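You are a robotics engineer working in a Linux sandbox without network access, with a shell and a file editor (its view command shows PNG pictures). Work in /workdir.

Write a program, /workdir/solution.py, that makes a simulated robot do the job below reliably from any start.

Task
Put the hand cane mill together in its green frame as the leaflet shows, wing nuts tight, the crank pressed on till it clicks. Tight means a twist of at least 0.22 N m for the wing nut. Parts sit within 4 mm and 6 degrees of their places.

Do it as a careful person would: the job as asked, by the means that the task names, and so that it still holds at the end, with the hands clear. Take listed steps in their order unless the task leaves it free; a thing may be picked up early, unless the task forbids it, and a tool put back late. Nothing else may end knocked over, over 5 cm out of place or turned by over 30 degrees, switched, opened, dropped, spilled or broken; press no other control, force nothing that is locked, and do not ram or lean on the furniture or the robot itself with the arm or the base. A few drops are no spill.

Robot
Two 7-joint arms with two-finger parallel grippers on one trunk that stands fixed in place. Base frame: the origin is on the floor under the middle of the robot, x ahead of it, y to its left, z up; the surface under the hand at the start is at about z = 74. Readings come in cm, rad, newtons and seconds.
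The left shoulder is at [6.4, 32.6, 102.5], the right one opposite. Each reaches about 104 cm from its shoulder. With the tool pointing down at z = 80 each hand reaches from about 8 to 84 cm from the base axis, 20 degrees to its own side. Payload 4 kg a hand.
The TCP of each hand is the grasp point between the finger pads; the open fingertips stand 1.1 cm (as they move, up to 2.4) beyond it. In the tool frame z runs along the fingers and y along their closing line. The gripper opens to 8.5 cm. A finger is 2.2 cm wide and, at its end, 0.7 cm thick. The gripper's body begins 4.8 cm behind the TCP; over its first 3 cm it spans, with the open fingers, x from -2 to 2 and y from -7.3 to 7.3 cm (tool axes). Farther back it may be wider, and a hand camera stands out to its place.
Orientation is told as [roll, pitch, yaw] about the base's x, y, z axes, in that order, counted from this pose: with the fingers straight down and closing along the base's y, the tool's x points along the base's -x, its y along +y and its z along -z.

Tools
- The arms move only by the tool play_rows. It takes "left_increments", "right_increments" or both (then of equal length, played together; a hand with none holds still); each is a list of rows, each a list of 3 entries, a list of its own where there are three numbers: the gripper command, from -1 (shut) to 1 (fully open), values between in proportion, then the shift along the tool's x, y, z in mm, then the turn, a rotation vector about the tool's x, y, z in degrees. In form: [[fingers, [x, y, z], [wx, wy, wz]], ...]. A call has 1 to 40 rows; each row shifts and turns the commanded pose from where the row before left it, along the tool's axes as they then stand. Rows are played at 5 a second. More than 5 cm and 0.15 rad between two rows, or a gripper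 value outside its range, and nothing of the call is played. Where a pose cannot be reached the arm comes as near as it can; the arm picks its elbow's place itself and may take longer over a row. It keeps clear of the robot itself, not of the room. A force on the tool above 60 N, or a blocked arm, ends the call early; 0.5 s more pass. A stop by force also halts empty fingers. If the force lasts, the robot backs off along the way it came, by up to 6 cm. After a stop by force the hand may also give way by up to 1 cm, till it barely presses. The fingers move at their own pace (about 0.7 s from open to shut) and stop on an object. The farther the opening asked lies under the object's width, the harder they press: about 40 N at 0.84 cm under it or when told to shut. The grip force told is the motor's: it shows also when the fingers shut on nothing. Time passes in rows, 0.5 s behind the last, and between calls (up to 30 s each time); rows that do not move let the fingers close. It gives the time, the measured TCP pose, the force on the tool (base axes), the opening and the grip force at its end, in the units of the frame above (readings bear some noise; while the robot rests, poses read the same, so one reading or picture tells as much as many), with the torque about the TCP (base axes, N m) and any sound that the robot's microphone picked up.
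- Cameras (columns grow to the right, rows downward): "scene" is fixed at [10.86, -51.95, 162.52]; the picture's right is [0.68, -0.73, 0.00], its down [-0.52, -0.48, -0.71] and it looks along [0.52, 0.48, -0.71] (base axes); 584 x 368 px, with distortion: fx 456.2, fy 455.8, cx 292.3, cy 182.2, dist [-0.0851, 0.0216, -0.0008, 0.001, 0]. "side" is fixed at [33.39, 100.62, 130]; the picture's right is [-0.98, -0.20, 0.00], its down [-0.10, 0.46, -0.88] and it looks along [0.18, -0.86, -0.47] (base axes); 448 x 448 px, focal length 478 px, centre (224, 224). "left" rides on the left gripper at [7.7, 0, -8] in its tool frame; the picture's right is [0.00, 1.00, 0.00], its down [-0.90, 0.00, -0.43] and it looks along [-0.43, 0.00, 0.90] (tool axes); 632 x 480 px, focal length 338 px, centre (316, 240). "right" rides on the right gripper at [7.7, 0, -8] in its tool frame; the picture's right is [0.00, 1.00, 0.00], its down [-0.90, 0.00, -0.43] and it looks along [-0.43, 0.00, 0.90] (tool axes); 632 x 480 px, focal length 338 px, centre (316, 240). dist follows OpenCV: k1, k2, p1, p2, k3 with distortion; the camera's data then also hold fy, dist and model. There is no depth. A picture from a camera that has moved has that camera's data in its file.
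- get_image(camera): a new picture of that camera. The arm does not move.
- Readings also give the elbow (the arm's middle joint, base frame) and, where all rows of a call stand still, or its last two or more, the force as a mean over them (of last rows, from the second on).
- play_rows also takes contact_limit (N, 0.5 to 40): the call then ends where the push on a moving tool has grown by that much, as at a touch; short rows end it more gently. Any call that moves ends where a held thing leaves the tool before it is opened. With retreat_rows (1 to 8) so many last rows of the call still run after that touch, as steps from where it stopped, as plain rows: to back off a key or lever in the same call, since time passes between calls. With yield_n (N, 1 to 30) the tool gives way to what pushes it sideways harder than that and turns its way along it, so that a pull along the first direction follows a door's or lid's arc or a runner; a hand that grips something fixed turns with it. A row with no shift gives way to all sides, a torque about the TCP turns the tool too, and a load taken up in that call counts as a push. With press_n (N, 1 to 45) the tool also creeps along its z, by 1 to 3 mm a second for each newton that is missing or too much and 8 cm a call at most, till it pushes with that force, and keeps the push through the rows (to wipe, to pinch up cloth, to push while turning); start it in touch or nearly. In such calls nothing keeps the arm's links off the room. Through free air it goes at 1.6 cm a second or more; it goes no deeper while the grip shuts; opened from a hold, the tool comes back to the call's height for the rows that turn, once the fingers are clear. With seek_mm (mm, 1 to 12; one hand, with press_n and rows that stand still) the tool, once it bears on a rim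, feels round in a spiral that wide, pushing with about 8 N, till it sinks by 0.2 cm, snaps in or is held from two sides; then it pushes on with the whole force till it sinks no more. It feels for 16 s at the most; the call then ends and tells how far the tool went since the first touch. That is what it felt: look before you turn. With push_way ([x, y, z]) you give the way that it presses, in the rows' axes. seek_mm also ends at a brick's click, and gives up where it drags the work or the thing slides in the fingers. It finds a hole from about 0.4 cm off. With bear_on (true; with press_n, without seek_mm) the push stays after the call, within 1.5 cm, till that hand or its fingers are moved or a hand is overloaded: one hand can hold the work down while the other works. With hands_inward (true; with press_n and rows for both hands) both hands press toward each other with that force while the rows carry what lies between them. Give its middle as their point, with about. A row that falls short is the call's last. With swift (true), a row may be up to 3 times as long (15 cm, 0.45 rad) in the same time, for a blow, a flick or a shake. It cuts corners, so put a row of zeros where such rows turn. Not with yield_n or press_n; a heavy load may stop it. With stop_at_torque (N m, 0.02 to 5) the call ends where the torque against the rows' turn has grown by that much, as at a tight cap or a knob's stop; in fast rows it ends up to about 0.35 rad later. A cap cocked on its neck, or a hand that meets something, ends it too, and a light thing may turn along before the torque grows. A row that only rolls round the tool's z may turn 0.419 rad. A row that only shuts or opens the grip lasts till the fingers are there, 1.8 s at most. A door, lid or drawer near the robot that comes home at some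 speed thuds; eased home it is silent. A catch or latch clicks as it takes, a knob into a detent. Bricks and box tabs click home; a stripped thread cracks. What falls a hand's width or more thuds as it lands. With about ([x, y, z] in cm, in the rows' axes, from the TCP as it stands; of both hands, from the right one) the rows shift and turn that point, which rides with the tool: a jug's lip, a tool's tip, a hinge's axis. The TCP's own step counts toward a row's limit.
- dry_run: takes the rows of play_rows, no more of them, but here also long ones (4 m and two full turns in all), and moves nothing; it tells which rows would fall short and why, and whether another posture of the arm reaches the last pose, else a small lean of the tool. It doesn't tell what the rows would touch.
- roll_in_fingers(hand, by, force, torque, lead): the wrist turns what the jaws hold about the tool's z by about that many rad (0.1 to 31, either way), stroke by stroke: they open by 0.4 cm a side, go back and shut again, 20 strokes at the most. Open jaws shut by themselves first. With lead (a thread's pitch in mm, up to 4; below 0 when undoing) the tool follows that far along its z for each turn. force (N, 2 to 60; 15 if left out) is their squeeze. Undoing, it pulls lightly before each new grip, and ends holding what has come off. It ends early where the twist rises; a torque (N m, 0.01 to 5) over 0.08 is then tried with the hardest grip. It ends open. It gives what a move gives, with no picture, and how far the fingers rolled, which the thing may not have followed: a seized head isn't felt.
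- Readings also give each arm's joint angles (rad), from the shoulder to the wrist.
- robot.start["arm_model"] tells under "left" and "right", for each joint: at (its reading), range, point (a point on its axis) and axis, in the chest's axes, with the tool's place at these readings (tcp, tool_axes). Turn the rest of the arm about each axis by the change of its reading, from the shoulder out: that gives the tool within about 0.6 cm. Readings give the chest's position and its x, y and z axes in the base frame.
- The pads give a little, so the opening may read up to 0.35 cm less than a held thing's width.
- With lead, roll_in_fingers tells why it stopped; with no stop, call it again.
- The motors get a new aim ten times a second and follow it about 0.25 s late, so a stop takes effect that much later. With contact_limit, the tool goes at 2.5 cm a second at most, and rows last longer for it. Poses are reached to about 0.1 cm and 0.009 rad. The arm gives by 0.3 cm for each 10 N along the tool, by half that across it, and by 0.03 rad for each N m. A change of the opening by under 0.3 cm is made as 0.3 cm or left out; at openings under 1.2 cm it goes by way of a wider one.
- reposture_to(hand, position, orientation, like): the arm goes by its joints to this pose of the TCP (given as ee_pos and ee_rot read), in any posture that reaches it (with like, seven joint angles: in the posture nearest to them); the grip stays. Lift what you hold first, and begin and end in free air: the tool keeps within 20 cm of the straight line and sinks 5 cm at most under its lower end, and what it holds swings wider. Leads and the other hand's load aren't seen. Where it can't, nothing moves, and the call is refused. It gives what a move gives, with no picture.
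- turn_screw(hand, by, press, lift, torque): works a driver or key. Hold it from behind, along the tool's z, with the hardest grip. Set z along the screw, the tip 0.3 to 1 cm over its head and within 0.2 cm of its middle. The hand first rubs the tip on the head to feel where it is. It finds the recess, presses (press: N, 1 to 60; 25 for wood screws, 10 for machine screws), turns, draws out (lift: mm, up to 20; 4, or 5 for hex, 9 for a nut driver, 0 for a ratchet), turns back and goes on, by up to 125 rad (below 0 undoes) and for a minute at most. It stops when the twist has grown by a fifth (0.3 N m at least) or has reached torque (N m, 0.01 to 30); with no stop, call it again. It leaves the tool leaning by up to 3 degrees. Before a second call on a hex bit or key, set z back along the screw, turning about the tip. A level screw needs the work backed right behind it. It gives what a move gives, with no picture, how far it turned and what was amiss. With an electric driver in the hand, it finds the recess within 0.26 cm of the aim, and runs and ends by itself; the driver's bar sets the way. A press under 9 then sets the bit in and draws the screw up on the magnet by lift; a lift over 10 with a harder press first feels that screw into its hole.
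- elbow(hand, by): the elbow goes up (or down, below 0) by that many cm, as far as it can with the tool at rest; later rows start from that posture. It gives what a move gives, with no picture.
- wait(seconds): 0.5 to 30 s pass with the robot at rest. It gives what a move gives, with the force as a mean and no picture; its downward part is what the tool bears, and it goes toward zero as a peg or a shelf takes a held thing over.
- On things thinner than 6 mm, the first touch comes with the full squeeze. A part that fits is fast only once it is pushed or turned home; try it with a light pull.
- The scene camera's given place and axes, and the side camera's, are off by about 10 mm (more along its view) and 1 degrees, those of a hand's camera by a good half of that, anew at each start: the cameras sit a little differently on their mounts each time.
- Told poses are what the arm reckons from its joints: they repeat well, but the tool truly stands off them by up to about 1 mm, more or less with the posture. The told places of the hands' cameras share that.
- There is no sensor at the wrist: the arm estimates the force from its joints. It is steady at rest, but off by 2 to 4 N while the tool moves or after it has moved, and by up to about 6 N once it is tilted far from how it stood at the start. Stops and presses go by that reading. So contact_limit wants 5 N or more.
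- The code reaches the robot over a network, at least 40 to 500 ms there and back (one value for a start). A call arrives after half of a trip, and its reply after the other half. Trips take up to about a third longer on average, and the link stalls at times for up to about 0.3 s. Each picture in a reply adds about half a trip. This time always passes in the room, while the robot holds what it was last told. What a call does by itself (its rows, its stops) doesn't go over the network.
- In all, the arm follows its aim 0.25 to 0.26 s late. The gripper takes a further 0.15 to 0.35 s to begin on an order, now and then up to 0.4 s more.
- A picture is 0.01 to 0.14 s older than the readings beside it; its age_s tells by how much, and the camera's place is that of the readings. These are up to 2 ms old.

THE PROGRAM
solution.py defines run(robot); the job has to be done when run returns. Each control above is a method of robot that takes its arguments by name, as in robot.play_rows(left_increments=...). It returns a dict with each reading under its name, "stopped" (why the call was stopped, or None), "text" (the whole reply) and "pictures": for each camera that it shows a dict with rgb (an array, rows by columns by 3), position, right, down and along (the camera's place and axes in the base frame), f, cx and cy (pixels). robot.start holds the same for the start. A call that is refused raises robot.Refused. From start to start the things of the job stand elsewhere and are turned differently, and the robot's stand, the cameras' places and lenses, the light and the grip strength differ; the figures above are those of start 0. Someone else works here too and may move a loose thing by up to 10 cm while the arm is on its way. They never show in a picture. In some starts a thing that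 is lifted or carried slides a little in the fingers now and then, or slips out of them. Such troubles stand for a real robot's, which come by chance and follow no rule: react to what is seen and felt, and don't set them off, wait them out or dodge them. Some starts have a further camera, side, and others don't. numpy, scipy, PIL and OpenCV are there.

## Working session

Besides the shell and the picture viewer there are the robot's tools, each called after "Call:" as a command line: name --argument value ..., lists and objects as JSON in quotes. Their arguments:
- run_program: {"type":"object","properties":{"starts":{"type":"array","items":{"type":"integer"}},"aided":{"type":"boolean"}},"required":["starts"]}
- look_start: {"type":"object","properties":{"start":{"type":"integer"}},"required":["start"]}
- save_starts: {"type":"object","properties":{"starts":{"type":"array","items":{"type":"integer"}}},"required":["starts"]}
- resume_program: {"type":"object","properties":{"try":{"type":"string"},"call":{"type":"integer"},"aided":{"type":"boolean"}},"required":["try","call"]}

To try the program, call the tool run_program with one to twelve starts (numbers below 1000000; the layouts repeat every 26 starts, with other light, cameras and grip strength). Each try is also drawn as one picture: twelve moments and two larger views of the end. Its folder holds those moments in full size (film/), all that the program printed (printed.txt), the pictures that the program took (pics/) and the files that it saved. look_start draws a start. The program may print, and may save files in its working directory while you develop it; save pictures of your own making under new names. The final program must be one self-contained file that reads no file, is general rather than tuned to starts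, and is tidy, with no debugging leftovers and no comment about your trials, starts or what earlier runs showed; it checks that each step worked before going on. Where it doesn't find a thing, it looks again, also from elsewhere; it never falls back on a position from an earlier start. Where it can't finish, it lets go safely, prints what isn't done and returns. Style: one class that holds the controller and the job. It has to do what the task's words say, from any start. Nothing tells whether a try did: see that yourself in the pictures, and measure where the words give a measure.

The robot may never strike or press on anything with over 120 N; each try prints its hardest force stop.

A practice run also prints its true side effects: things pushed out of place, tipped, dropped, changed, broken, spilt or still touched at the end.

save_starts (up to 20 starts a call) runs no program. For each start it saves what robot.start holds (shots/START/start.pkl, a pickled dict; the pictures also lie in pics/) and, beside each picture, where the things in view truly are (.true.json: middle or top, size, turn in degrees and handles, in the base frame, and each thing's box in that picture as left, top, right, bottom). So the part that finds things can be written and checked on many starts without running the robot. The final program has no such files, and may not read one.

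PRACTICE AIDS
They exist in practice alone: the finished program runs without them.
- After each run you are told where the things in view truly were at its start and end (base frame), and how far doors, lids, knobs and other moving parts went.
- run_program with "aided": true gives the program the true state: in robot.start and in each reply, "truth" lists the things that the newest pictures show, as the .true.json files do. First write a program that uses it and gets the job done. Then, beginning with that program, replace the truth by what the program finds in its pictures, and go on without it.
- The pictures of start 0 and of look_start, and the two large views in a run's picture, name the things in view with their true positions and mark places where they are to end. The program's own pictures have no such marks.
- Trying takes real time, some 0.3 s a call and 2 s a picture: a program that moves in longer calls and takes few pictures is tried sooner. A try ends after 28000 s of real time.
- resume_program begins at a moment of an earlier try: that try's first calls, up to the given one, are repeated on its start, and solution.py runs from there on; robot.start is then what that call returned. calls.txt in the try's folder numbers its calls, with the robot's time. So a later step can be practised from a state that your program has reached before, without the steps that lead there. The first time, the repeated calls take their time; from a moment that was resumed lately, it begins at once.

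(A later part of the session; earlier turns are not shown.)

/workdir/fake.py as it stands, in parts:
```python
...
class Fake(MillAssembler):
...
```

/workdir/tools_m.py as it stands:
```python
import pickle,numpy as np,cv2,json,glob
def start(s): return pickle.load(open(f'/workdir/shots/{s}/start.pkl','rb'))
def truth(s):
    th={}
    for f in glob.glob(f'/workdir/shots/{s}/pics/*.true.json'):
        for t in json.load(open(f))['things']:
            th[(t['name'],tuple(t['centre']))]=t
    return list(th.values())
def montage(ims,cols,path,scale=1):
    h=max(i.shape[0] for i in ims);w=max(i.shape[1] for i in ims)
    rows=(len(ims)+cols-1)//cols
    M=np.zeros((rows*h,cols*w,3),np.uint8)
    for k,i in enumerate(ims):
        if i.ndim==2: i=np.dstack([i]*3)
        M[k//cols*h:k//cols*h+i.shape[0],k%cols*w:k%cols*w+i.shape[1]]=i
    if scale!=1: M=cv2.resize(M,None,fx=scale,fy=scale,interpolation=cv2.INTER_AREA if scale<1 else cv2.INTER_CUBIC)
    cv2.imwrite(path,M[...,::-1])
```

View /workdir/tmp/m.jpg

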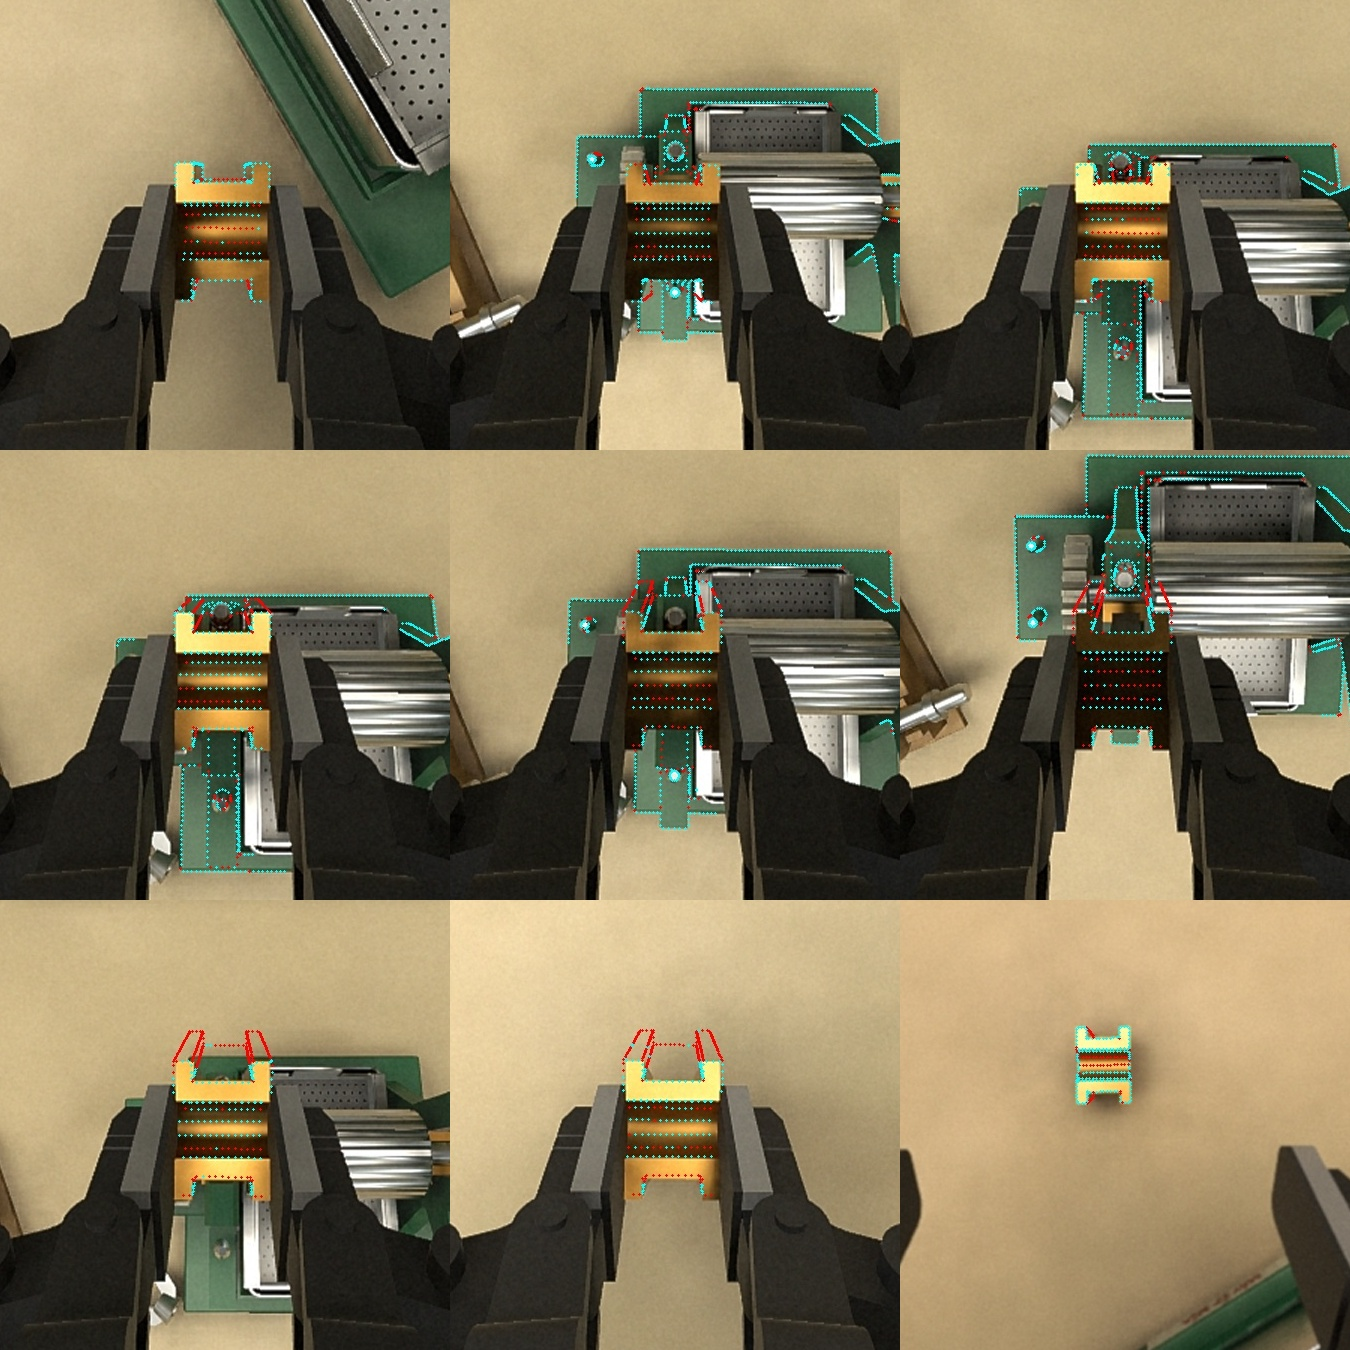

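```bash
cd /workdir; R=runs/031_start5; awk '$1>=322 && $1<=362' $R/log.txt | grep -v "drift\|STATE" | cut -c1-200; echo; R=runs/031_start16; awk '$1>=294 && $1<=345' $R/log.txt | grep -v "drift\|STATE" | cut -c1-200
```

```text
322 t506  grip top bridge q0.83 L837 d [-0.  0.  0.] [ 0. -0. -0.] w 1.2
322 t506  off seat [0.05 0.01 3.63] [ 0.41  0.02 -0.13]
323 t508   rows 3 {'contact_limit': 8} [64.0, -0.46, 96.49] F [1.4, -1.3, -1.1] T 0.09 w 1.2 
324 t508  grip top bridge q0.84 L836 d [-0.  0.  0.] [-0. -0.  0.] w 1.2
324 t508  off seat [-0.04 -0.05  2.34] [ 0.01  0.32 -0.2 ]
326 t509  grip top bridge q0.85 L836 d [-0. -0.  0.] [ 0. -0. -0.] w 1.2
326 t509  off seat [-0.02 -0.02  2.41] [-0.29 -0.07 -0.18]
327 t512   rows 10 {'contact_limit': 8} [64.06, -0.39, 94.15] F [0.6, -0.3, 1.0] T 0.1 w 1.2 
328 t512  grip top bridge q0.81 L817 d [-0.    0.01 -0.  ] [-0.01  0.01  0.01] w 1.2
328 t512  off seat [0.05 0.06 0.05] [ 0.09 -0.09  0.3 ]
331 t514 SITS top bridge True q0.81 L821 [ 0.03  0.05 -0.01] [ 0.04 -0.01  0.07]
331 t514 PLAN none wing nut
331 t514 FIND wing nut
333 t518  route right True [49.35 -2.33 92.58] err [0.07 0.11] cpu0.0 4s [ 0.26  0.45 -0.49  1.88  0.51  0.47 -0.45]
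335 t520  find wing nut 1 q0.62 [52.15 -0.42 74.66] [-0.19  0.96 -0.19] []
337 t524  route right True [49.62 -7.65 91.25] err [0.04 0.48] cpu0.0 4s [ 0.31  0.39 -0.24  1.98  0.14  0.36 -1.24]
338 t524  find wing nut 2 q0.67 [52.13 -0.45 74.66] [-0.19  0.96 -0.19] []
338 t524 PLAN none wing nut
338 t524 NUDGE ('right', array([ -8.  , -13.86,   0.  ]), array([[ 0.29,  0.5 , -0.82],
340 t535  route right True [52.59  1.36 82.87] err [0.09 0.39] cpu0.1 11s [ 0.1   0.76 -0.55  1.92  0.82  0.04 -0.19]
342 t540   rows 12 {'contact_limit': 7} [52.56, 1.25, 76.86] F [1.2, -1.8, 0.4] T 0.39 w 1.27 
343 t547   rows 33 {'contact_limit': 12} [44.45, -12.79, 76.98] F [2.3, 3.2, 5.9] T 0.21 w 1.41 
344 t548 FIND wing nut
346 t550  route right True [ 40.95 -16.07  92.58] err [0.08 0.38] cpu0.0 2s [-0.41  0.24 -1.    2.28  0.71  0.37 -0.7 ]
347 t552   extra {'heard': 'thud'}
348 t552  find wing nut 1 q0.57 [ 34.34 -29.43  74.67] [-0.19  0.96 -0.19] []
350 t556  route right True [ 40.35 -21.36  91.25] err [0.07 0.18] cpu0.0 4s [-0.46  0.17 -0.78  2.37  0.23  0.23 -1.27]
351 t556  find wing nut 2 q0.61 [ 34.32 -29.46  74.68] [-0.19  0.96 -0.19] []
351 t556 PLAN none wing nut
351 t556 FIND wing nut
353 t561  route right True [ 31.04 -29.87  98.58] err [0.11 0.28] cpu0.0 5s [-0.63 -0.44 -0.42  2.44 -0.48  0.74  0.63]
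354 t561  find wing nut 1 q0.37 [ 21.11 -22.48  74.67] [ 0.19  0.96 -0.19] []
356 t564  route right True [ 42.72 -24.74  92.58] err [0.03 0.25] cpu0.0 3s [-0.52  0.16 -0.82  2.31  0.47  0.32 -0.47]
357 t564  find wing nut 1 q0.53 [ 34.31 -29.45  74.67] [ 0.19  0.96 -0.19] []
359 t568  route right True [ 40.92 -29.75  91.25] err [0.12 0.14] cpu0.0 4s [-0.61  0.11 -0.66  2.4  -0.05  0.22 -0.99]
360 t568  find wing nut 2 q0.62 [ 34.3  -29.49  74.67] [-0.19  0.96 -0.19] []
360 t568 PLAN none wing nut
360 t568 NUDGE None cpu15.3
360 t568 TROUBLE no grip takes the wing nut to its place ['File "solution.py", line 1516, in fit', 'ile "solution.py", line 1640, in advance', 'ile "solution.py", line 1458, in advance', 'File "soluti
361 t586   wait None
361 t586 PLAN none wing nut
361 t586 FIND wing nut

296 t516 SITS top bridge True q0.76 L853 [-0.03  0.    0.  ] [-0.11  0.07 -0.02]
296 t516 PLAN wing nut right  w3.4 cost16.2 legs3 lean1@-162 cam-140 -> lean1@120 cam120 [ 46.5  -26.14  74.82] cpu3.3
299 t531  route right True [ 54.53 -20.98  85.52] err [0.14 0.11] cpu0.1 15s [ 0.33  0.66  0.15  1.57 -0.11  0.93 -2.58]
300 t531  place wing nut True q0.64 L297 [ 53.96 -21.35  74.62] d [-0.07  0.01 -0.03] [-0.06  4.4  20.64]
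301 t534   rows 12 {'contact_limit': 7} [55.91, -22.59, 80.24] F [-0.5, 1.6, 1.4] T -0.05 w 4.64 
302 t534  place wing nut True q0.64 L376 [ 53.91 -21.4   74.62] d [ 0.01 -0.02 -0.07] [-0.23 -0.97  0.22]
303 t537   rows 8 {'contact_limit': 7} [54.94, -21.74, 77.07] F [0.2, -0.7, 1.2] T -0.03 w 4.64 
304 t539   rows 4 {'contact_limit': 7} [54.99, -21.8, 76.99] F [-0.5, -0.4, 2.1] T -0.04 w 4.64 stopped in row 4 (right hand): the force on the tool changed by as much as was asked; the commanded pose
305 t540 TROUBLE the fingers struck the wing nut ['File "solution.py", line 1516, in fit', 'ile "solution.py", line 1640, in advance', 'ile "solution.py", line 1463, in advance', 'File "solution.py", 
306 t542   wait None
306 t542 PLAN wing nut left  w3.4 cost17.1 legs3 lean1@-134 cam-136 -> lean1@-150 cam-150 [ 43.14 -12.5   74.82] cpu2.4
308 t550  route right True [ 56.   -52.   101.99] err [0.11 0.24] cpu0.0 8s [-0.63  0.41 -0.38  1.5   0.19  1.   -0.13]
310 t558  route left True [ 54.35 -20.96  85.55] err [0.12 0.34] cpu0.1 8s [ 0.65  1.23 -0.88  0.57  0.83  1.42  1.3 ]
311 t558  place wing nut True q0.61 L288 [ 54.01 -21.45  74.62] d [-0.01  0.01  0.04] [  0.06  -5.18 -20.88]
312 t561   rows 12 {'contact_limit': 7} [53.0, -19.44, 80.15] F [0.2, -0.8, 2.4] T 0.0 w 4.6 
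313 t561  place wing nut True q0.57 L362 [ 54.05 -21.4   74.62] d [0.   0.01 0.06] [-0.16  0.53 -0.06]
314 t564   rows 8 {'contact_limit': 7} [53.82, -20.33, 77.06] F [-0.7, -2.1, 2.3] T 0.18 w 4.6 
315 t566   rows 4 {'contact_limit': 7} [53.92, -20.4, 77.05] F [-1.0, -1.0, 2.8] T 0.11 w 4.6 stopped in row 4 (left hand): the force on the tool changed by as much as was asked; the commanded pose no
316 t567 TROUBLE the fingers struck the wing nut ['File "solution.py", line 1516, in fit', 'ile "solution.py", line 1640, in advance', 'ile "solution.py", line 1463, in advance', 'File "solution.py", 
317 t568   wait None
317 t568 PLAN wing nut right  w3.4 cost19.1 legs3 lean1@-147 cam-141 -> lean1@120 cam120 [ 46.5  -26.14  74.82] cpu2.9
319 t580  route left True [ 56.    52.   101.99] err [0.12 0.22] cpu0.1 11s [-0.64  0.42 -0.41  1.49  0.21  1.02 -0.15]
322 t590  route right True [ 54.54 -21.03  85.55] err [0.09 0.26] cpu0.1 10s [-0.35  1.   -1.19  1.55  0.96  1.28  2.84]
323 t590  place wing nut True q0.63 L283 [ 54.   -21.35  74.62] d [-0.03 -0.    0.  ] [ 0.06  5.22 20.81]
324 t594   rows 12 {'contact_limit': 7} [55.98, -22.64, 80.22] F [-0.7, 0.6, 1.1] T 0.01 w 4.64 
325 t594  place wing nut True q0.63 L362 [ 54.05 -21.48  74.62] d [ 0.02 -0.01 -0.04] [  0.03  -7.95 -20.31]
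326 t597   rows 11 {'contact_limit': 7} [54.46, -21.2, 77.27] F [-0.1, -0.4, 0.9] T 0.07 w 4.64 
327 t598   rows 4 {'contact_limit': 7} [54.45, -21.18, 76.49] F [-0.1, -0.5, 0.4] T 0.09 w 4.64 
328 t600   rows 10 {'contact_limit': 5} [54.46, -21.25, 76.17] F [-0.7, 0.1, 1.6] T -0.01 w 4.64 stopped in row 6 (right hand): the force on the tool changed by as much as was asked; the commanded pos
332 t605   rows 4 {'contact_limit': 25} [54.38, -21.18, 78.2] F [0.6, -0.2, -1.7] T -0.04 w 3.35 
333 t605  grip wing nut q0.55 L464 d [ 0.04 -0.07  0.03] [-0.02 -0.03 -0.06] w 3.35
333 t605 PLAN wing nut right held w3.4 cost14.7 legs3 lean1@-144 cam-144 -> lean1@120 cam120 [ 46.5  -26.14  74.82] cpu2.8
335 t613  route right True [ 47.34 -27.45  78.26] err [0.14 0.34] cpu0.1 8s [-0.56  1.05 -1.18  1.91  1.14  1.06  0.97]
336 t613  grip wing nut q0.54 L462 d [ 0. -0.  0.] [-0. -0. -0.] w 3.35
337 t615   rows 4 {'contact_limit': 7} [47.31, -27.48, 76.76] F [0.2, -0.3, -0.7] T 0.09 w 3.35 
338 t616   rows 4 {'contact_limit': 5} [47.39, -27.43, 76.35] F [-0.4, -0.1, 1.1] T 0.11 w 3.35 stopped in row 4 (right hand): the force on the tool changed by as much as was asked; the commanded pose
340 t619 PLAN wing nut right  w3.4 cost10.5 legs2 lean1@120 cam-60 -> lean66@72 cam56 [ 46.84 -27.28  74.47] cpu0.5
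342 t627  route right True [ 47.34 -27.58  85.55] err [0.07 0.35] cpu0.1 8s [-0.28  0.58 -0.57  1.87  0.4   0.81 -1.55]
343 t627  place wing nut True q0.66 L288 [ 47.24 -26.95  74.62] d [0.2  0.05 0.04] [-0.32  1.65 -0.34]
344 t630   rows 10 {'contact_limit': 7} [47.58, -27.52, 80.59] F [-0.5, 1.6, 0.6] T 0.08 w 4.64 
345 t630  place wing nut True q0.68 L371 [ 47.23 -26.97  74.62] d [-0.04 -0.    0.01] [-0.18  0.81 -0.17]
```

```bash
cd /workdir; R=runs/031_start16; awk '$1>=455 && $1<=492' $R/log.txt | grep -v "drift\|STATE" | cut -c1-200; sed -n '/def block_model/,/^def /p;/def nut_model/,/^def /p;/def frame_model/,/^def /p' src/c_shapes.py
```

```text
455 t834   rows 1 {} [65.87, -4.38, 95.03] F [-1.0, -0.4, 0.7] T 0.59 w 0.36 
455 t834  tighten True 0.59 0.006153846153846154 0.36
457 t835  nut q0.68 L334 [0.01 0.01 0.03] vs hand [-0.03  0.01  0.03]
459 t837 SITS wing nut True q0.63 L281 [ 0.03  0.01 -0.01] [ 0.01  0.   -0.01]
459 t837 PLAN wing nut right  w3.4 cost11.1 legs2 lean1@4 cam178 -> lean66@-48 cam-64 [ 43.84 -11.72  74.47] cpu0.7
462 t849  route right True [ 59.13 -25.96  85.55] err [0.14 0.47] cpu0.1 12s [-0.21  0.81 -0.62  1.45  0.5   1.03  2.6 ]
463 t849  place wing nut True q0.63 L272 [ 59.74 -25.99  74.62] d [0.04 0.01 0.02] [ 0.12 -0.67  0.14]
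464 t852   rows 10 {'contact_limit': 7} [59.16, -26.05, 80.56] F [-1.1, -0.2, 1.5] T -0.05 w 4.68 
465 t852  place wing nut True q0.61 L372 [ 59.72 -25.97  74.62] d [-0.01  0.01  0.02] [ 0.25 -0.96  0.26]
466 t855   rows 7 {'contact_limit': 7} [59.3, -26.02, 77.24] F [-0.2, -0.8, 0.4] T 0.05 w 4.68 
467 t856   rows 4 {'contact_limit': 7} [59.21, -25.94, 76.55] F [0.5, -0.3, 0.0] T 0.07 w 4.68 
468 t858   rows 10 {'contact_limit': 5} [59.21, -25.92, 76.24] F [-0.4, -0.2, 2.0] T 0.03 w 4.12 stopped in row 7 (right hand): the force on the tool changed by as much as was asked; the commanded pos
472 t864   rows 4 {'contact_limit': 25} [59.26, -26.02, 78.25] F [-0.2, 0.1, -2.5] T 0.02 w 3.35 
473 t864  grip wing nut q0.66 L466 d [0.   0.01 0.  ] [ 0.01  0.01 -0.05] w 3.35
473 t864 PLAN wing nut right held w3.4 cost9.8 legs2 lean1@5 cam177 -> lean66@-48 cam-64 [ 43.84 -11.72  74.47] cpu0.7
475 t866   rows 40 {} [59.2, -26.05, 87.65] F [-0.4, 0.3, -0.8] T 0.01 w 2.12 stopped in row 4 (right hand): the held thing left the tool; the commanded pose is now the measured one
475 t866 TROUBLE the hand was stopped on its way ['le "solution.py", line 1301, in put_down', 'File "solution.py", line 897, in travel', 'solution.py", line 1574, in follow_route', '"solution.py", lin
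476 t868   wait None
477 t871   rows 11 {'contact_limit': 20} [59.23, -26.1, 92.65] F [-0.8, -0.8, -1.4] T -0.01 w 0.0 
477 t871 FIND wing nut
479 t878  route right True [ 56.37 -26.54  92.53] err [0.05 0.32] cpu0.1 7s [ 0.2   0.35  0.09  1.97 -0.08  0.39  0.07]
481 t880  find wing nut 1 q0.34 [ 61.89 -15.24  92.65] [ 0. -0.  1.] []
483 t884  route right True [ 54.11 -31.36  91.2 ] err [0.03 0.27] cpu0.0 4s [ 0.22  0.34  0.29  2.07 -0.5   0.35 -0.62]
484 t884  find wing nut 2 q0.34 [ 61.89 -15.24  92.65] [ 0. -0.  1.] []
486 t892  route right True [ 52.96 -22.44  91.2 ] err [0.21 0.37] cpu0.0 7s [ 0.1   0.34 -0.18  2.05  0.35  0.34  0.79]
487 t892  find wing nut 3 q0.32 [ 54.85 -15.89  75.04] [ 0. -0.  1.] []
489 t897  route right True [ 60.73 -24.51  98.53] err [0.09 0.14] cpu0.0 5s [ 0.2   0.36  0.07  1.72 -0.04  0.63  0.04]
490 t897  find wing nut 1 q0.32 [ 71.29 -12.59  74.62] [-0.19  0.96 -0.19] []
492 t902  route right True [ 58.54 -29.4   91.2 ] err [0.08 0.23] cpu0.0 4s [ 0.23  0.42  0.26  1.93 -0.43  0.4  -0.72]
def frame_model():
    cheek = (5.0, 6.2)
    post = np.r_[box((1.1, 2.7), cheek, (6.7, 16.1)), box((1.3, 2.7), (5.2, 6.0), (16.4,))]
    return make_model(
        [box((-9.2, 6.8), (-7.97, 7.97), (0, 0.9)), box((-8.2, -7.8), (-4.3, 4.3), (0.9, 1.43)),
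         box((5.4, 5.8), (-4.3, 4.3), (0.9, 1.43)), box((-3.29, 3.29), (6.2, 11.39), (4.4, 5.02))]
        + both(1, box((-8.2, 5.8), (4.3, 4.7), (0.9, 1.43)), box((-1.2, 1.2), (7.97, 10.2), (0, 0.45)),
               prism(1, cheek, [(-5, 0.9), (5, 0.9), (2.7, 6.7), (-2.7, 6.7)]),
               prism(1, cheek, [(-2.7, 7.1), (-2.7, 9.9), (-6.8, 9.9), (-6.8, 9.3)]),
               rod(2, (-4.2, 5.6), (9.9, 0.35), (11.28, 0.35), (11.5, 0.19), sides=16),
               box((-0.62, 0.62), (4.55, 6.65), (6.7, 7.8)),
               *both(0, post, box((0.62, 1.5), (4.55, 6.65), (6.7, 8.41))))
        + both(0, rod(2, (1.9, 10.2), (5.02, 0.35), (6.69, 0.35), (6.91, 0.19), sides=16))
        + [rod(2, stud, (16.4, 0.29), (18.55, 0.29), sides=16) for stud in STUDS])


def pan_model():
def block_model(height, grooves):
    arc = np.linspace(0, np.pi, 7)
    xs, zs = 0.62 * np.cos(arc), 0.62 * np.sin(arc)
    tops = height - zs * (grooves - 1)
    slices = [prism(1, (-1.05, 1.05), [(xs[k], z[k]) for k in (i, i + 1) for z in (zs, tops)]) for i in range(6)]
    return make_model(slices + both(0, box((0.62, 1.06), (-1.05, 1.05), (0, height)),
                                    *both(1, box((1.06, 1.5), (0.655, 1.05), (0, height)))), step=0.15)


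def guard_model():
def nut_model():
    wing = prism(1, (-0.15, 0.15), [(0.7, 0.24), (1.3, 0.6), (1.7, 1.5), (1.5, 2.1), (0.9, 2.0), (0.5, 1.1)])
    return make_model([rod(2, (0, 0), (0, 0.85), (1.1, 0.64))] + both(0, wing),
                      [circle(2, 0, (0, 0), 0.42, 16), circle(2, 1.1, (0, 0), 0.34, 16)], step=0.12)


def crank_model():
```

```bash
cd /workdir; grep " route right\|reposture\|TROUBLE" runs/031_start2/log.txt | awk '$1>=110 && $1<=310' | sed 's/err.*cpu...//' | cut -c1-130; echo; R=runs/031_start23; awk '$1>=296 && $1<=306' $R/log.txt | grep -v "drift\|STATE" | cut -c1-170;  awk '$1>=384 && $1<=430' $R/log.txt | grep -v "drift\|STATE" | cut -c1-170; python -c "
from fake import *
m=Fake(2);print(m.arms[1].limits)"
```

```text
120 t243  route right True [ 39.08 -21.83  87.45]  6s [-0.23  0.54 -0.22  1.95 -0.42  0.98  2.36]
131 t256 TROUBLE the hand was stopped on its way ['File "solution.py", line 1340, in insert', 'File "solution.py", line 897, in tr
135 t265  route right True [ 33.55 -18.49  98.57]  4s [-0.11 -0.21 -0.47  2.33 -0.27  0.59  0.31]
139 t272  route right True [ 32.89 -26.67  96.52]  5s [-0.39 -0.25 -0.3   2.45 -0.54  0.62 -0.27]
142 t282  route right True [ 34.62 -13.3   83.42]  10s [-1.59 -0.83 -2.48  1.95  0.31  0.85  0.92]
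153 t301  route right True [62.49  0.62 98.56]  7s [-1.8  -0.78 -2.07  1.6  -0.53  0.43 -0.25]
175 t333  route right True [ 51.87 -46.76  87.44]  7s [-3.06 -1.18 -1.61  1.73 -1.45  1.93  2.59]
186 t350  route right True [ 63.05 -10.59  98.63]  5s [-1.97 -1.16 -1.32  1.54 -1.4   1.34  0.47]
200 t372  route right True [51.36 22.74 87.37]  7s [-2.06 -1.26 -1.77  0.72 -1.48  1.62  1.35]
211 t390  route right True [64.06 -4.52 93.77]  5s [-2.41 -1.14 -1.71  0.94 -1.41  1.77  1.73]
225 t406  route right True [ 47.56 -12.91  87.07]  6s [-2.24 -0.95 -1.92  1.57 -1.    1.54  2.87]
236 t426  route right True [63.46  0.61 97.34]  8s [-2.11 -1.16 -1.48  0.98 -1.27  1.6   0.01]
250 t442  route right True [ 42.57 -45.38  87.82]  5s [-2.65 -0.93 -1.61  1.94 -0.98  1.32  2.06]
261 t459  route right True [ 64.03 -10.59  97.75]  6s [-2.44 -1.12 -1.6   0.79 -1.23  1.87  0.12]
275 t475  route right True [ 74.91 -15.16  91.15]  5s [-2.67 -1.25 -1.63  0.53 -1.39  1.72 -1.29]
284 t488  route right False [64.09  7.06 91.23]  0s 0
286 t492  route right True [ 52.   -42.   110.03]  5s [-2.69 -0.76 -1.54  1.19 -0.8   1.86 -0.48]
286 t492 TROUBLE it found no way there; nothing moved ['File "solution.py", line 1562, in call', 'File "solution.py", line 794, in
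290 t501  route right True [ 58.55 -51.89  84.23]  7s [-3.06 -0.96 -2.18  1.35 -0.79  1.24  1.97]
299 t507  route right False [ 57.21 -54.11  93.56]  0s [-3.05 -0.94 -2.16  1.33 -0.78  1.27  1.97]
301 t510  route right True [ 52.   -42.   110.03]  4s [-2.76 -0.57 -1.96  1.19 -0.53  1.69  1.72]
302 t516   reposture_to None
304 t518  route right True [ 57.21 -54.11  93.56]  2s [-0.95  0.81 -0.83  1.28  0.34  1.2   1.25]

296 t506   rows 4 {'contact_limit': 25} [53.76, -13.08, 80.53] F [-2.5, -1.7, -2.1] T -0.02 w 2.11 
297 t506  grip short block q0.78 L540 d [0.01 0.02 0.  ] [-0.    0.02  0.05] w 2.11
297 t506 PLAN short block left held w2.1 cost4.0 legs1 lean0@-105 cam-52 -> lean0@-100 cam0 [63.98 15.58 88.08] cpu0.4
299 t509   rows 20 {} [53.66, -13.19, 99.03] F [-2.8, -0.9, 0.1] T 0.11 w 0.0 stopped in row 7 (left hand): the held thing left the tool; the commanded pose is now the me
299 t509   extra {'heard': 'thud, thud'}
299 t509 TROUBLE the hand was stopped on its way ['File "solution.py", line 1340, in insert', 'File "solution.py", line 897, in travel', 'solution.py", line 1574, in foll
300 t511   wait None
301 t514   rows 10 {'contact_limit': 20} [53.65, -13.19, 104.01] F [-2.5, 0.7, -0.2] T -0.07 w 0.0 
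301 t514 FIND short block
303 t519  route left True [ 56.  52. 102.] err [0.21 0.32] cpu0.0 5s [-0.29  0.37  0.11  1.51 -0.06  1.    0.06]
305 t522  route right True [ 50.67 -14.59  92.55] err [0.09 0.21] cpu0.0 3s [ 0.02  0.35 -0.47  2.03  0.46  0.4  -0.43]
384 t659   rows 4 {'contact_limit': 7} [68.95, -31.9, 84.66] F [-3.3, -0.2, -0.6] T 0.31 w 7.39 
387 t663   rows 4 {'contact_limit': 25} [69.0, -31.87, 86.6] F [-0.9, -0.4, -4.9] T -0.01 w 6.2 
388 t663  grip gear guard q0.74 L673 d [-1.09 -0.03  0.59] [ 0.69  0.12 -0.91] w 6.2
388 t663 PLAN gear guard right held w6.2 cost3.5 legs1 lean45@-85 cam-84 -> lean45@89 cam89 [63.97 18.96 79.  ] cpu0.3
388 t663  route right False [64.   21.74 94.79] err [ 54.53 173.54] cpu0.1 0s 0
390 t667  route right True [ 52. -42. 110.] err [0.07 0.25] cpu0.0 4s [ 0.42  0.38  0.2   1.5   0.7   1.44 -1.86]
390 t667 TROUBLE it found no way there; nothing moved ['File "solution.py", line 1562, in call', 'File "solution.py", line 794, in call', 't/tools/robot_link.py", line 67
391 t669   wait None
392 t669  grip gear guard q0.71 L673 d [0. 0. 0.] [ 0.01  0.01 -0.  ] w 6.2
392 t669 PLAN gear guard right held w6.2 cost6.5 legs1 lean45@-85 cam-84 -> lean45@89 cam89 [63.97 18.96 79.  ] cpu0.3
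395 t680  route right True [64.   21.74 94.79] err [0.26 0.59] cpu0.1 11s [ 0.28  1.13 -0.81  0.79  0.08  0.9   1.01]
396 t680  grip gear guard q0.74 L680 d [-0.  0. -0.] [0.   0.02 0.01] w 6.2
396 t680  off seat [-0.14  4.11  4.1 ] [ 0.16 -0.24  0.31]
397 t682   rows 9 {'contact_limit': 8} [64.03, 17.73, 93.16] F [0.4, 0.2, -4.6] T -0.07 w 6.2 
398 t682  grip gear guard q0.75 L676 d [-0.  0.  0.] [-0.    0.02  0.01] w 6.2
398 t682  off seat [ 0.02 -0.11  2.35] [-0.23  0.03 -0.3 ]
400 t684  grip gear guard q0.75 L676 d [-0.  0.  0.] [-0.    0.02  0.01] w 6.2
400 t684  off seat [ 0.02 -0.1   2.3 ] [-0.21  0.04 -0.29]
402 t685  grip gear guard q0.73 L676 d [-0.  0. -0.] [-0.02  0.   -0.01] w 6.2
402 t685  off seat [-0.05  0.    2.28] [-0.24  0.03  0.21]
403 t688   rows 9 {'contact_limit': 8} [64.02, 17.79, 91.34] F [1.2, -1.8, -1.8] T -0.04 w 6.2 stopped in row 9 (right hand): the force on the tool changed by as much as 
404 t688  grip gear guard q0.73 L652 d [0. 0. 0.] [-0.01  0.02 -0.01] w 6.2
404 t688  off seat [ 0.05 -0.01  0.49] [ 0.09 -0.09 -0.16]
406 t689  grip gear guard q0.74 L680 d [-0. -0.  0.] [0.   0.   0.01] w 6.2
406 t689  off seat [ 0.01 -0.04  2.25] [ 0.17 -0.06 -0.17]
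407 t692   rows 9 {'contact_limit': 8} [64.04, 17.85, 91.38] F [-1.5, -2.5, -1.7] T -0.31 w 6.2 stopped in row 9 (right hand): the force on the tool changed by as much as
408 t692  grip gear guard q0.73 L666 d [0. 0. 0.] [-0.03  0.06 -0.01] w 6.2
408 t692  off seat [0.08 0.09 0.55] [ 0.19 -0.14 -0.18]
410 t694  grip gear guard q0.76 L679 d [-0.01 -0.   -0.  ] [ 0.01 -0.05  0.02] w 6.2
410 t694  off seat [0.04 0.08 2.32] [ 0.27 -0.08 -0.15]
412 t695  grip gear guard q0.76 L679 d [-0. -0. -0.] [-0.   -0.03  0.01] w 6.2
412 t695  off seat [0.01 0.1  2.22] [ 0.22 -0.01  0.36]
414 t696  grip gear guard q0.78 L676 d [-0. -0.  0.] [ 0.01 -0.    0.01] w 6.2
414 t696  off seat [ 0.07 -0.13  2.35] [-0.19 -0.18 -0.11]
415 t700   rows 9 {'contact_limit': 8} [64.04, 17.86, 91.39] F [-1.8, -3.0, -2.0] T -0.39 w 6.2 stopped in row 9 (right hand): the force on the tool changed by as much as
416 t700  grip gear guard q0.76 L648 d [ 0. -0.  0.] [0.02 0.06 0.02] w 6.2
416 t700  off seat [-0.02  0.05  0.52] [-0.05  0.36 -0.1 ]
418 t701  grip gear guard q0.74 L676 d [-0.  0. -0.] [-0.02 -0.04 -0.01] w 6.2
418 t701  off seat [-0.08  0.1   2.29] [-0.06  0.29 -0.08]
420 t702  grip gear guard q0.76 L676 d [-0. -0. -0.] [ 0.   -0.03  0.01] w 6.2
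420 t702  off seat [0.03 0.06 2.32] [ 0.16  0.02 -0.06]
421 t705   rows 10 {'contact_limit': 8} [64.01, 17.79, 91.34] F [-2.0, -2.6, 3.4] T -0.34 w 6.2 
422 t705  grip gear guard q0.73 L656 d [-0.  0.  0.] [-0.03 -0.02 -0.02] w 6.2
422 t705  off seat [ 0.1  -0.04  0.45] [-0.12 -0.43 -0.09]
423 t707 TROUBLE the gear guard doesn't go in ['File "solution.py", line 1516, in fit', 'ile "solution.py", line 1640, in advance', 'ile "solution.py", line 1469, in adva
424 t708   wait None
425 t711   rows 11 {'contact_limit': 20} [64.03, 21.68, 94.63] F [-1.5, -3.8, -3.6] T -0.41 w 6.2 
426 t711  grip gear guard q0.73 L679 d [ 0. -0.  0.] [0.01 0.03 0.01] w 6.2
426 t711 PLAN gear guard right held w6.2 cost7.0 legs2 lean45@90 cam88 -> lean45@149 cam149 [38.03 11.98 74.  ] cpu0.4
428 t717  route right True [39.12 11.37 87.82] err [0.22 0.36] cpu0.1 6s [ 0.18  1.19 -0.98  1.13  0.13  1.3   1.75]
429 t717  grip gear guard q0.80 L676 d [-0.45  0.    0.42] [-0.61 -0.53  0.42] w 6.2
430 t719   rows 2 {'contact_limit': 7} [39.15, 11.5, 87.01] F [-1.9, -1.3, -5.6] T -0.28 w 6.2 
[[-3.054 -2.199 -3.054  0.035 -3.054 -2.042 -3.054]
 [ 3.054  2.199  3.054  2.531  3.054  2.042  3.054]]
```

```bash
cd /workdir; cat lab.py | head -60; cat tmp/reg.py; ls runs/03*/v*_grip.pkl runs/026*/v*_grip.pkl | wc -l
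```

```text
import pickle,sys,glob,time
exec(compile(''.join(open(f).read() for f in sorted(glob.glob('/workdir/src/[a-y]_*.py'))),'src','exec'))
from tools_m import montage
np.set_printoptions(precision=3,suppress=True,linewidth=170)
def overlay(view,model,T,blockers=(),k=1,im=None,col=None):
    s=sight_of(view,model,T,blockers,3)
    if im is None: im=cv2.resize(view.rgb,None,fx=k,fy=k,interpolation=cv2.INTER_CUBIC)
    m=misses(s,place(T,s.points),0.9)[1]
    for p,w in zip(s.start,m): cv2.circle(im,tuple(np.round((p+.5)*k-.5).astype(int)),1 if k>1 else 0,col or ((0,255,255) if w>.4 else (255,0,0)),-1)
    return im
def campose(p): return pose(p['position'],Rotation.from_matrix(np.array([p['right'],p['down'],p['along']]).T).as_matrix())
_K=None
def load_dump(f):
    global _K
    _K=_K or make_kinds();d=pickle.load(open(f,'rb'))
    m=MillAssembler.__new__(MillAssembler);m.kinds=_K;m.level=74.
    m.things=[Record(kind=_K[n],pose=T) for n,T in d['things']];m.frame=m.things[0]
    w=d.get('width',min(d['widths']))
    v=make_view(d['rgb'],d['f'],d['c'],tool=d['tool'],camera=d['camera'],fingers=hand_model(round(max(w,0),1)).fingers)
    return m,v,m.things[d['thing']],d
def load_state(f):
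    global _K
    _K=_K or make_kinds();st=pickle.load(open(f,'rb'))
    m=MillAssembler.__new__(MillAssembler);m.kinds=_K;m.level=st['level'];m.k=st['k']
    m.things=[Record(**dict(dict(seen=True,seats=[]),**dict(t,kind=_K[t['kind']]))) for t in st['things']];m.frame=m.things[0]
    m.arms=[Record(**dict(a,held=None if a['held'] is None else m.things[a['held']])) for a in st['arms']]
    return m
def de(T):
    z=T[:3,2];return 'lean%.0f@%.0f cam%.0f'%(np.degrees(np.arccos(-z[2].clip(-1,1))),np.degrees(np.arctan2(z[1],z[0])),np.degrees(np.arctan2(T[1,0],T[0,0])))
from lab import *
import collections,sys
res=collections.defaultdict(list)
for f in sorted(glob.glob('runs/026_*/v*_grip.pkl'))[::2]+sorted(glob.glob('runs/026_*/v*_place.pkl')):
    m,v,t,d=load_dump(f)
    r=m.refit(t,d['after'],[v],pose(d['after'][:3,3]),[0.03]*3+[0.004]*3,(4,3))
    res[t.kind.name,d['what']].append(r.support)
for k in sorted(res): print(k,len(res[k]),np.percentile(res[k],[0,10,50,100]))
1033
```

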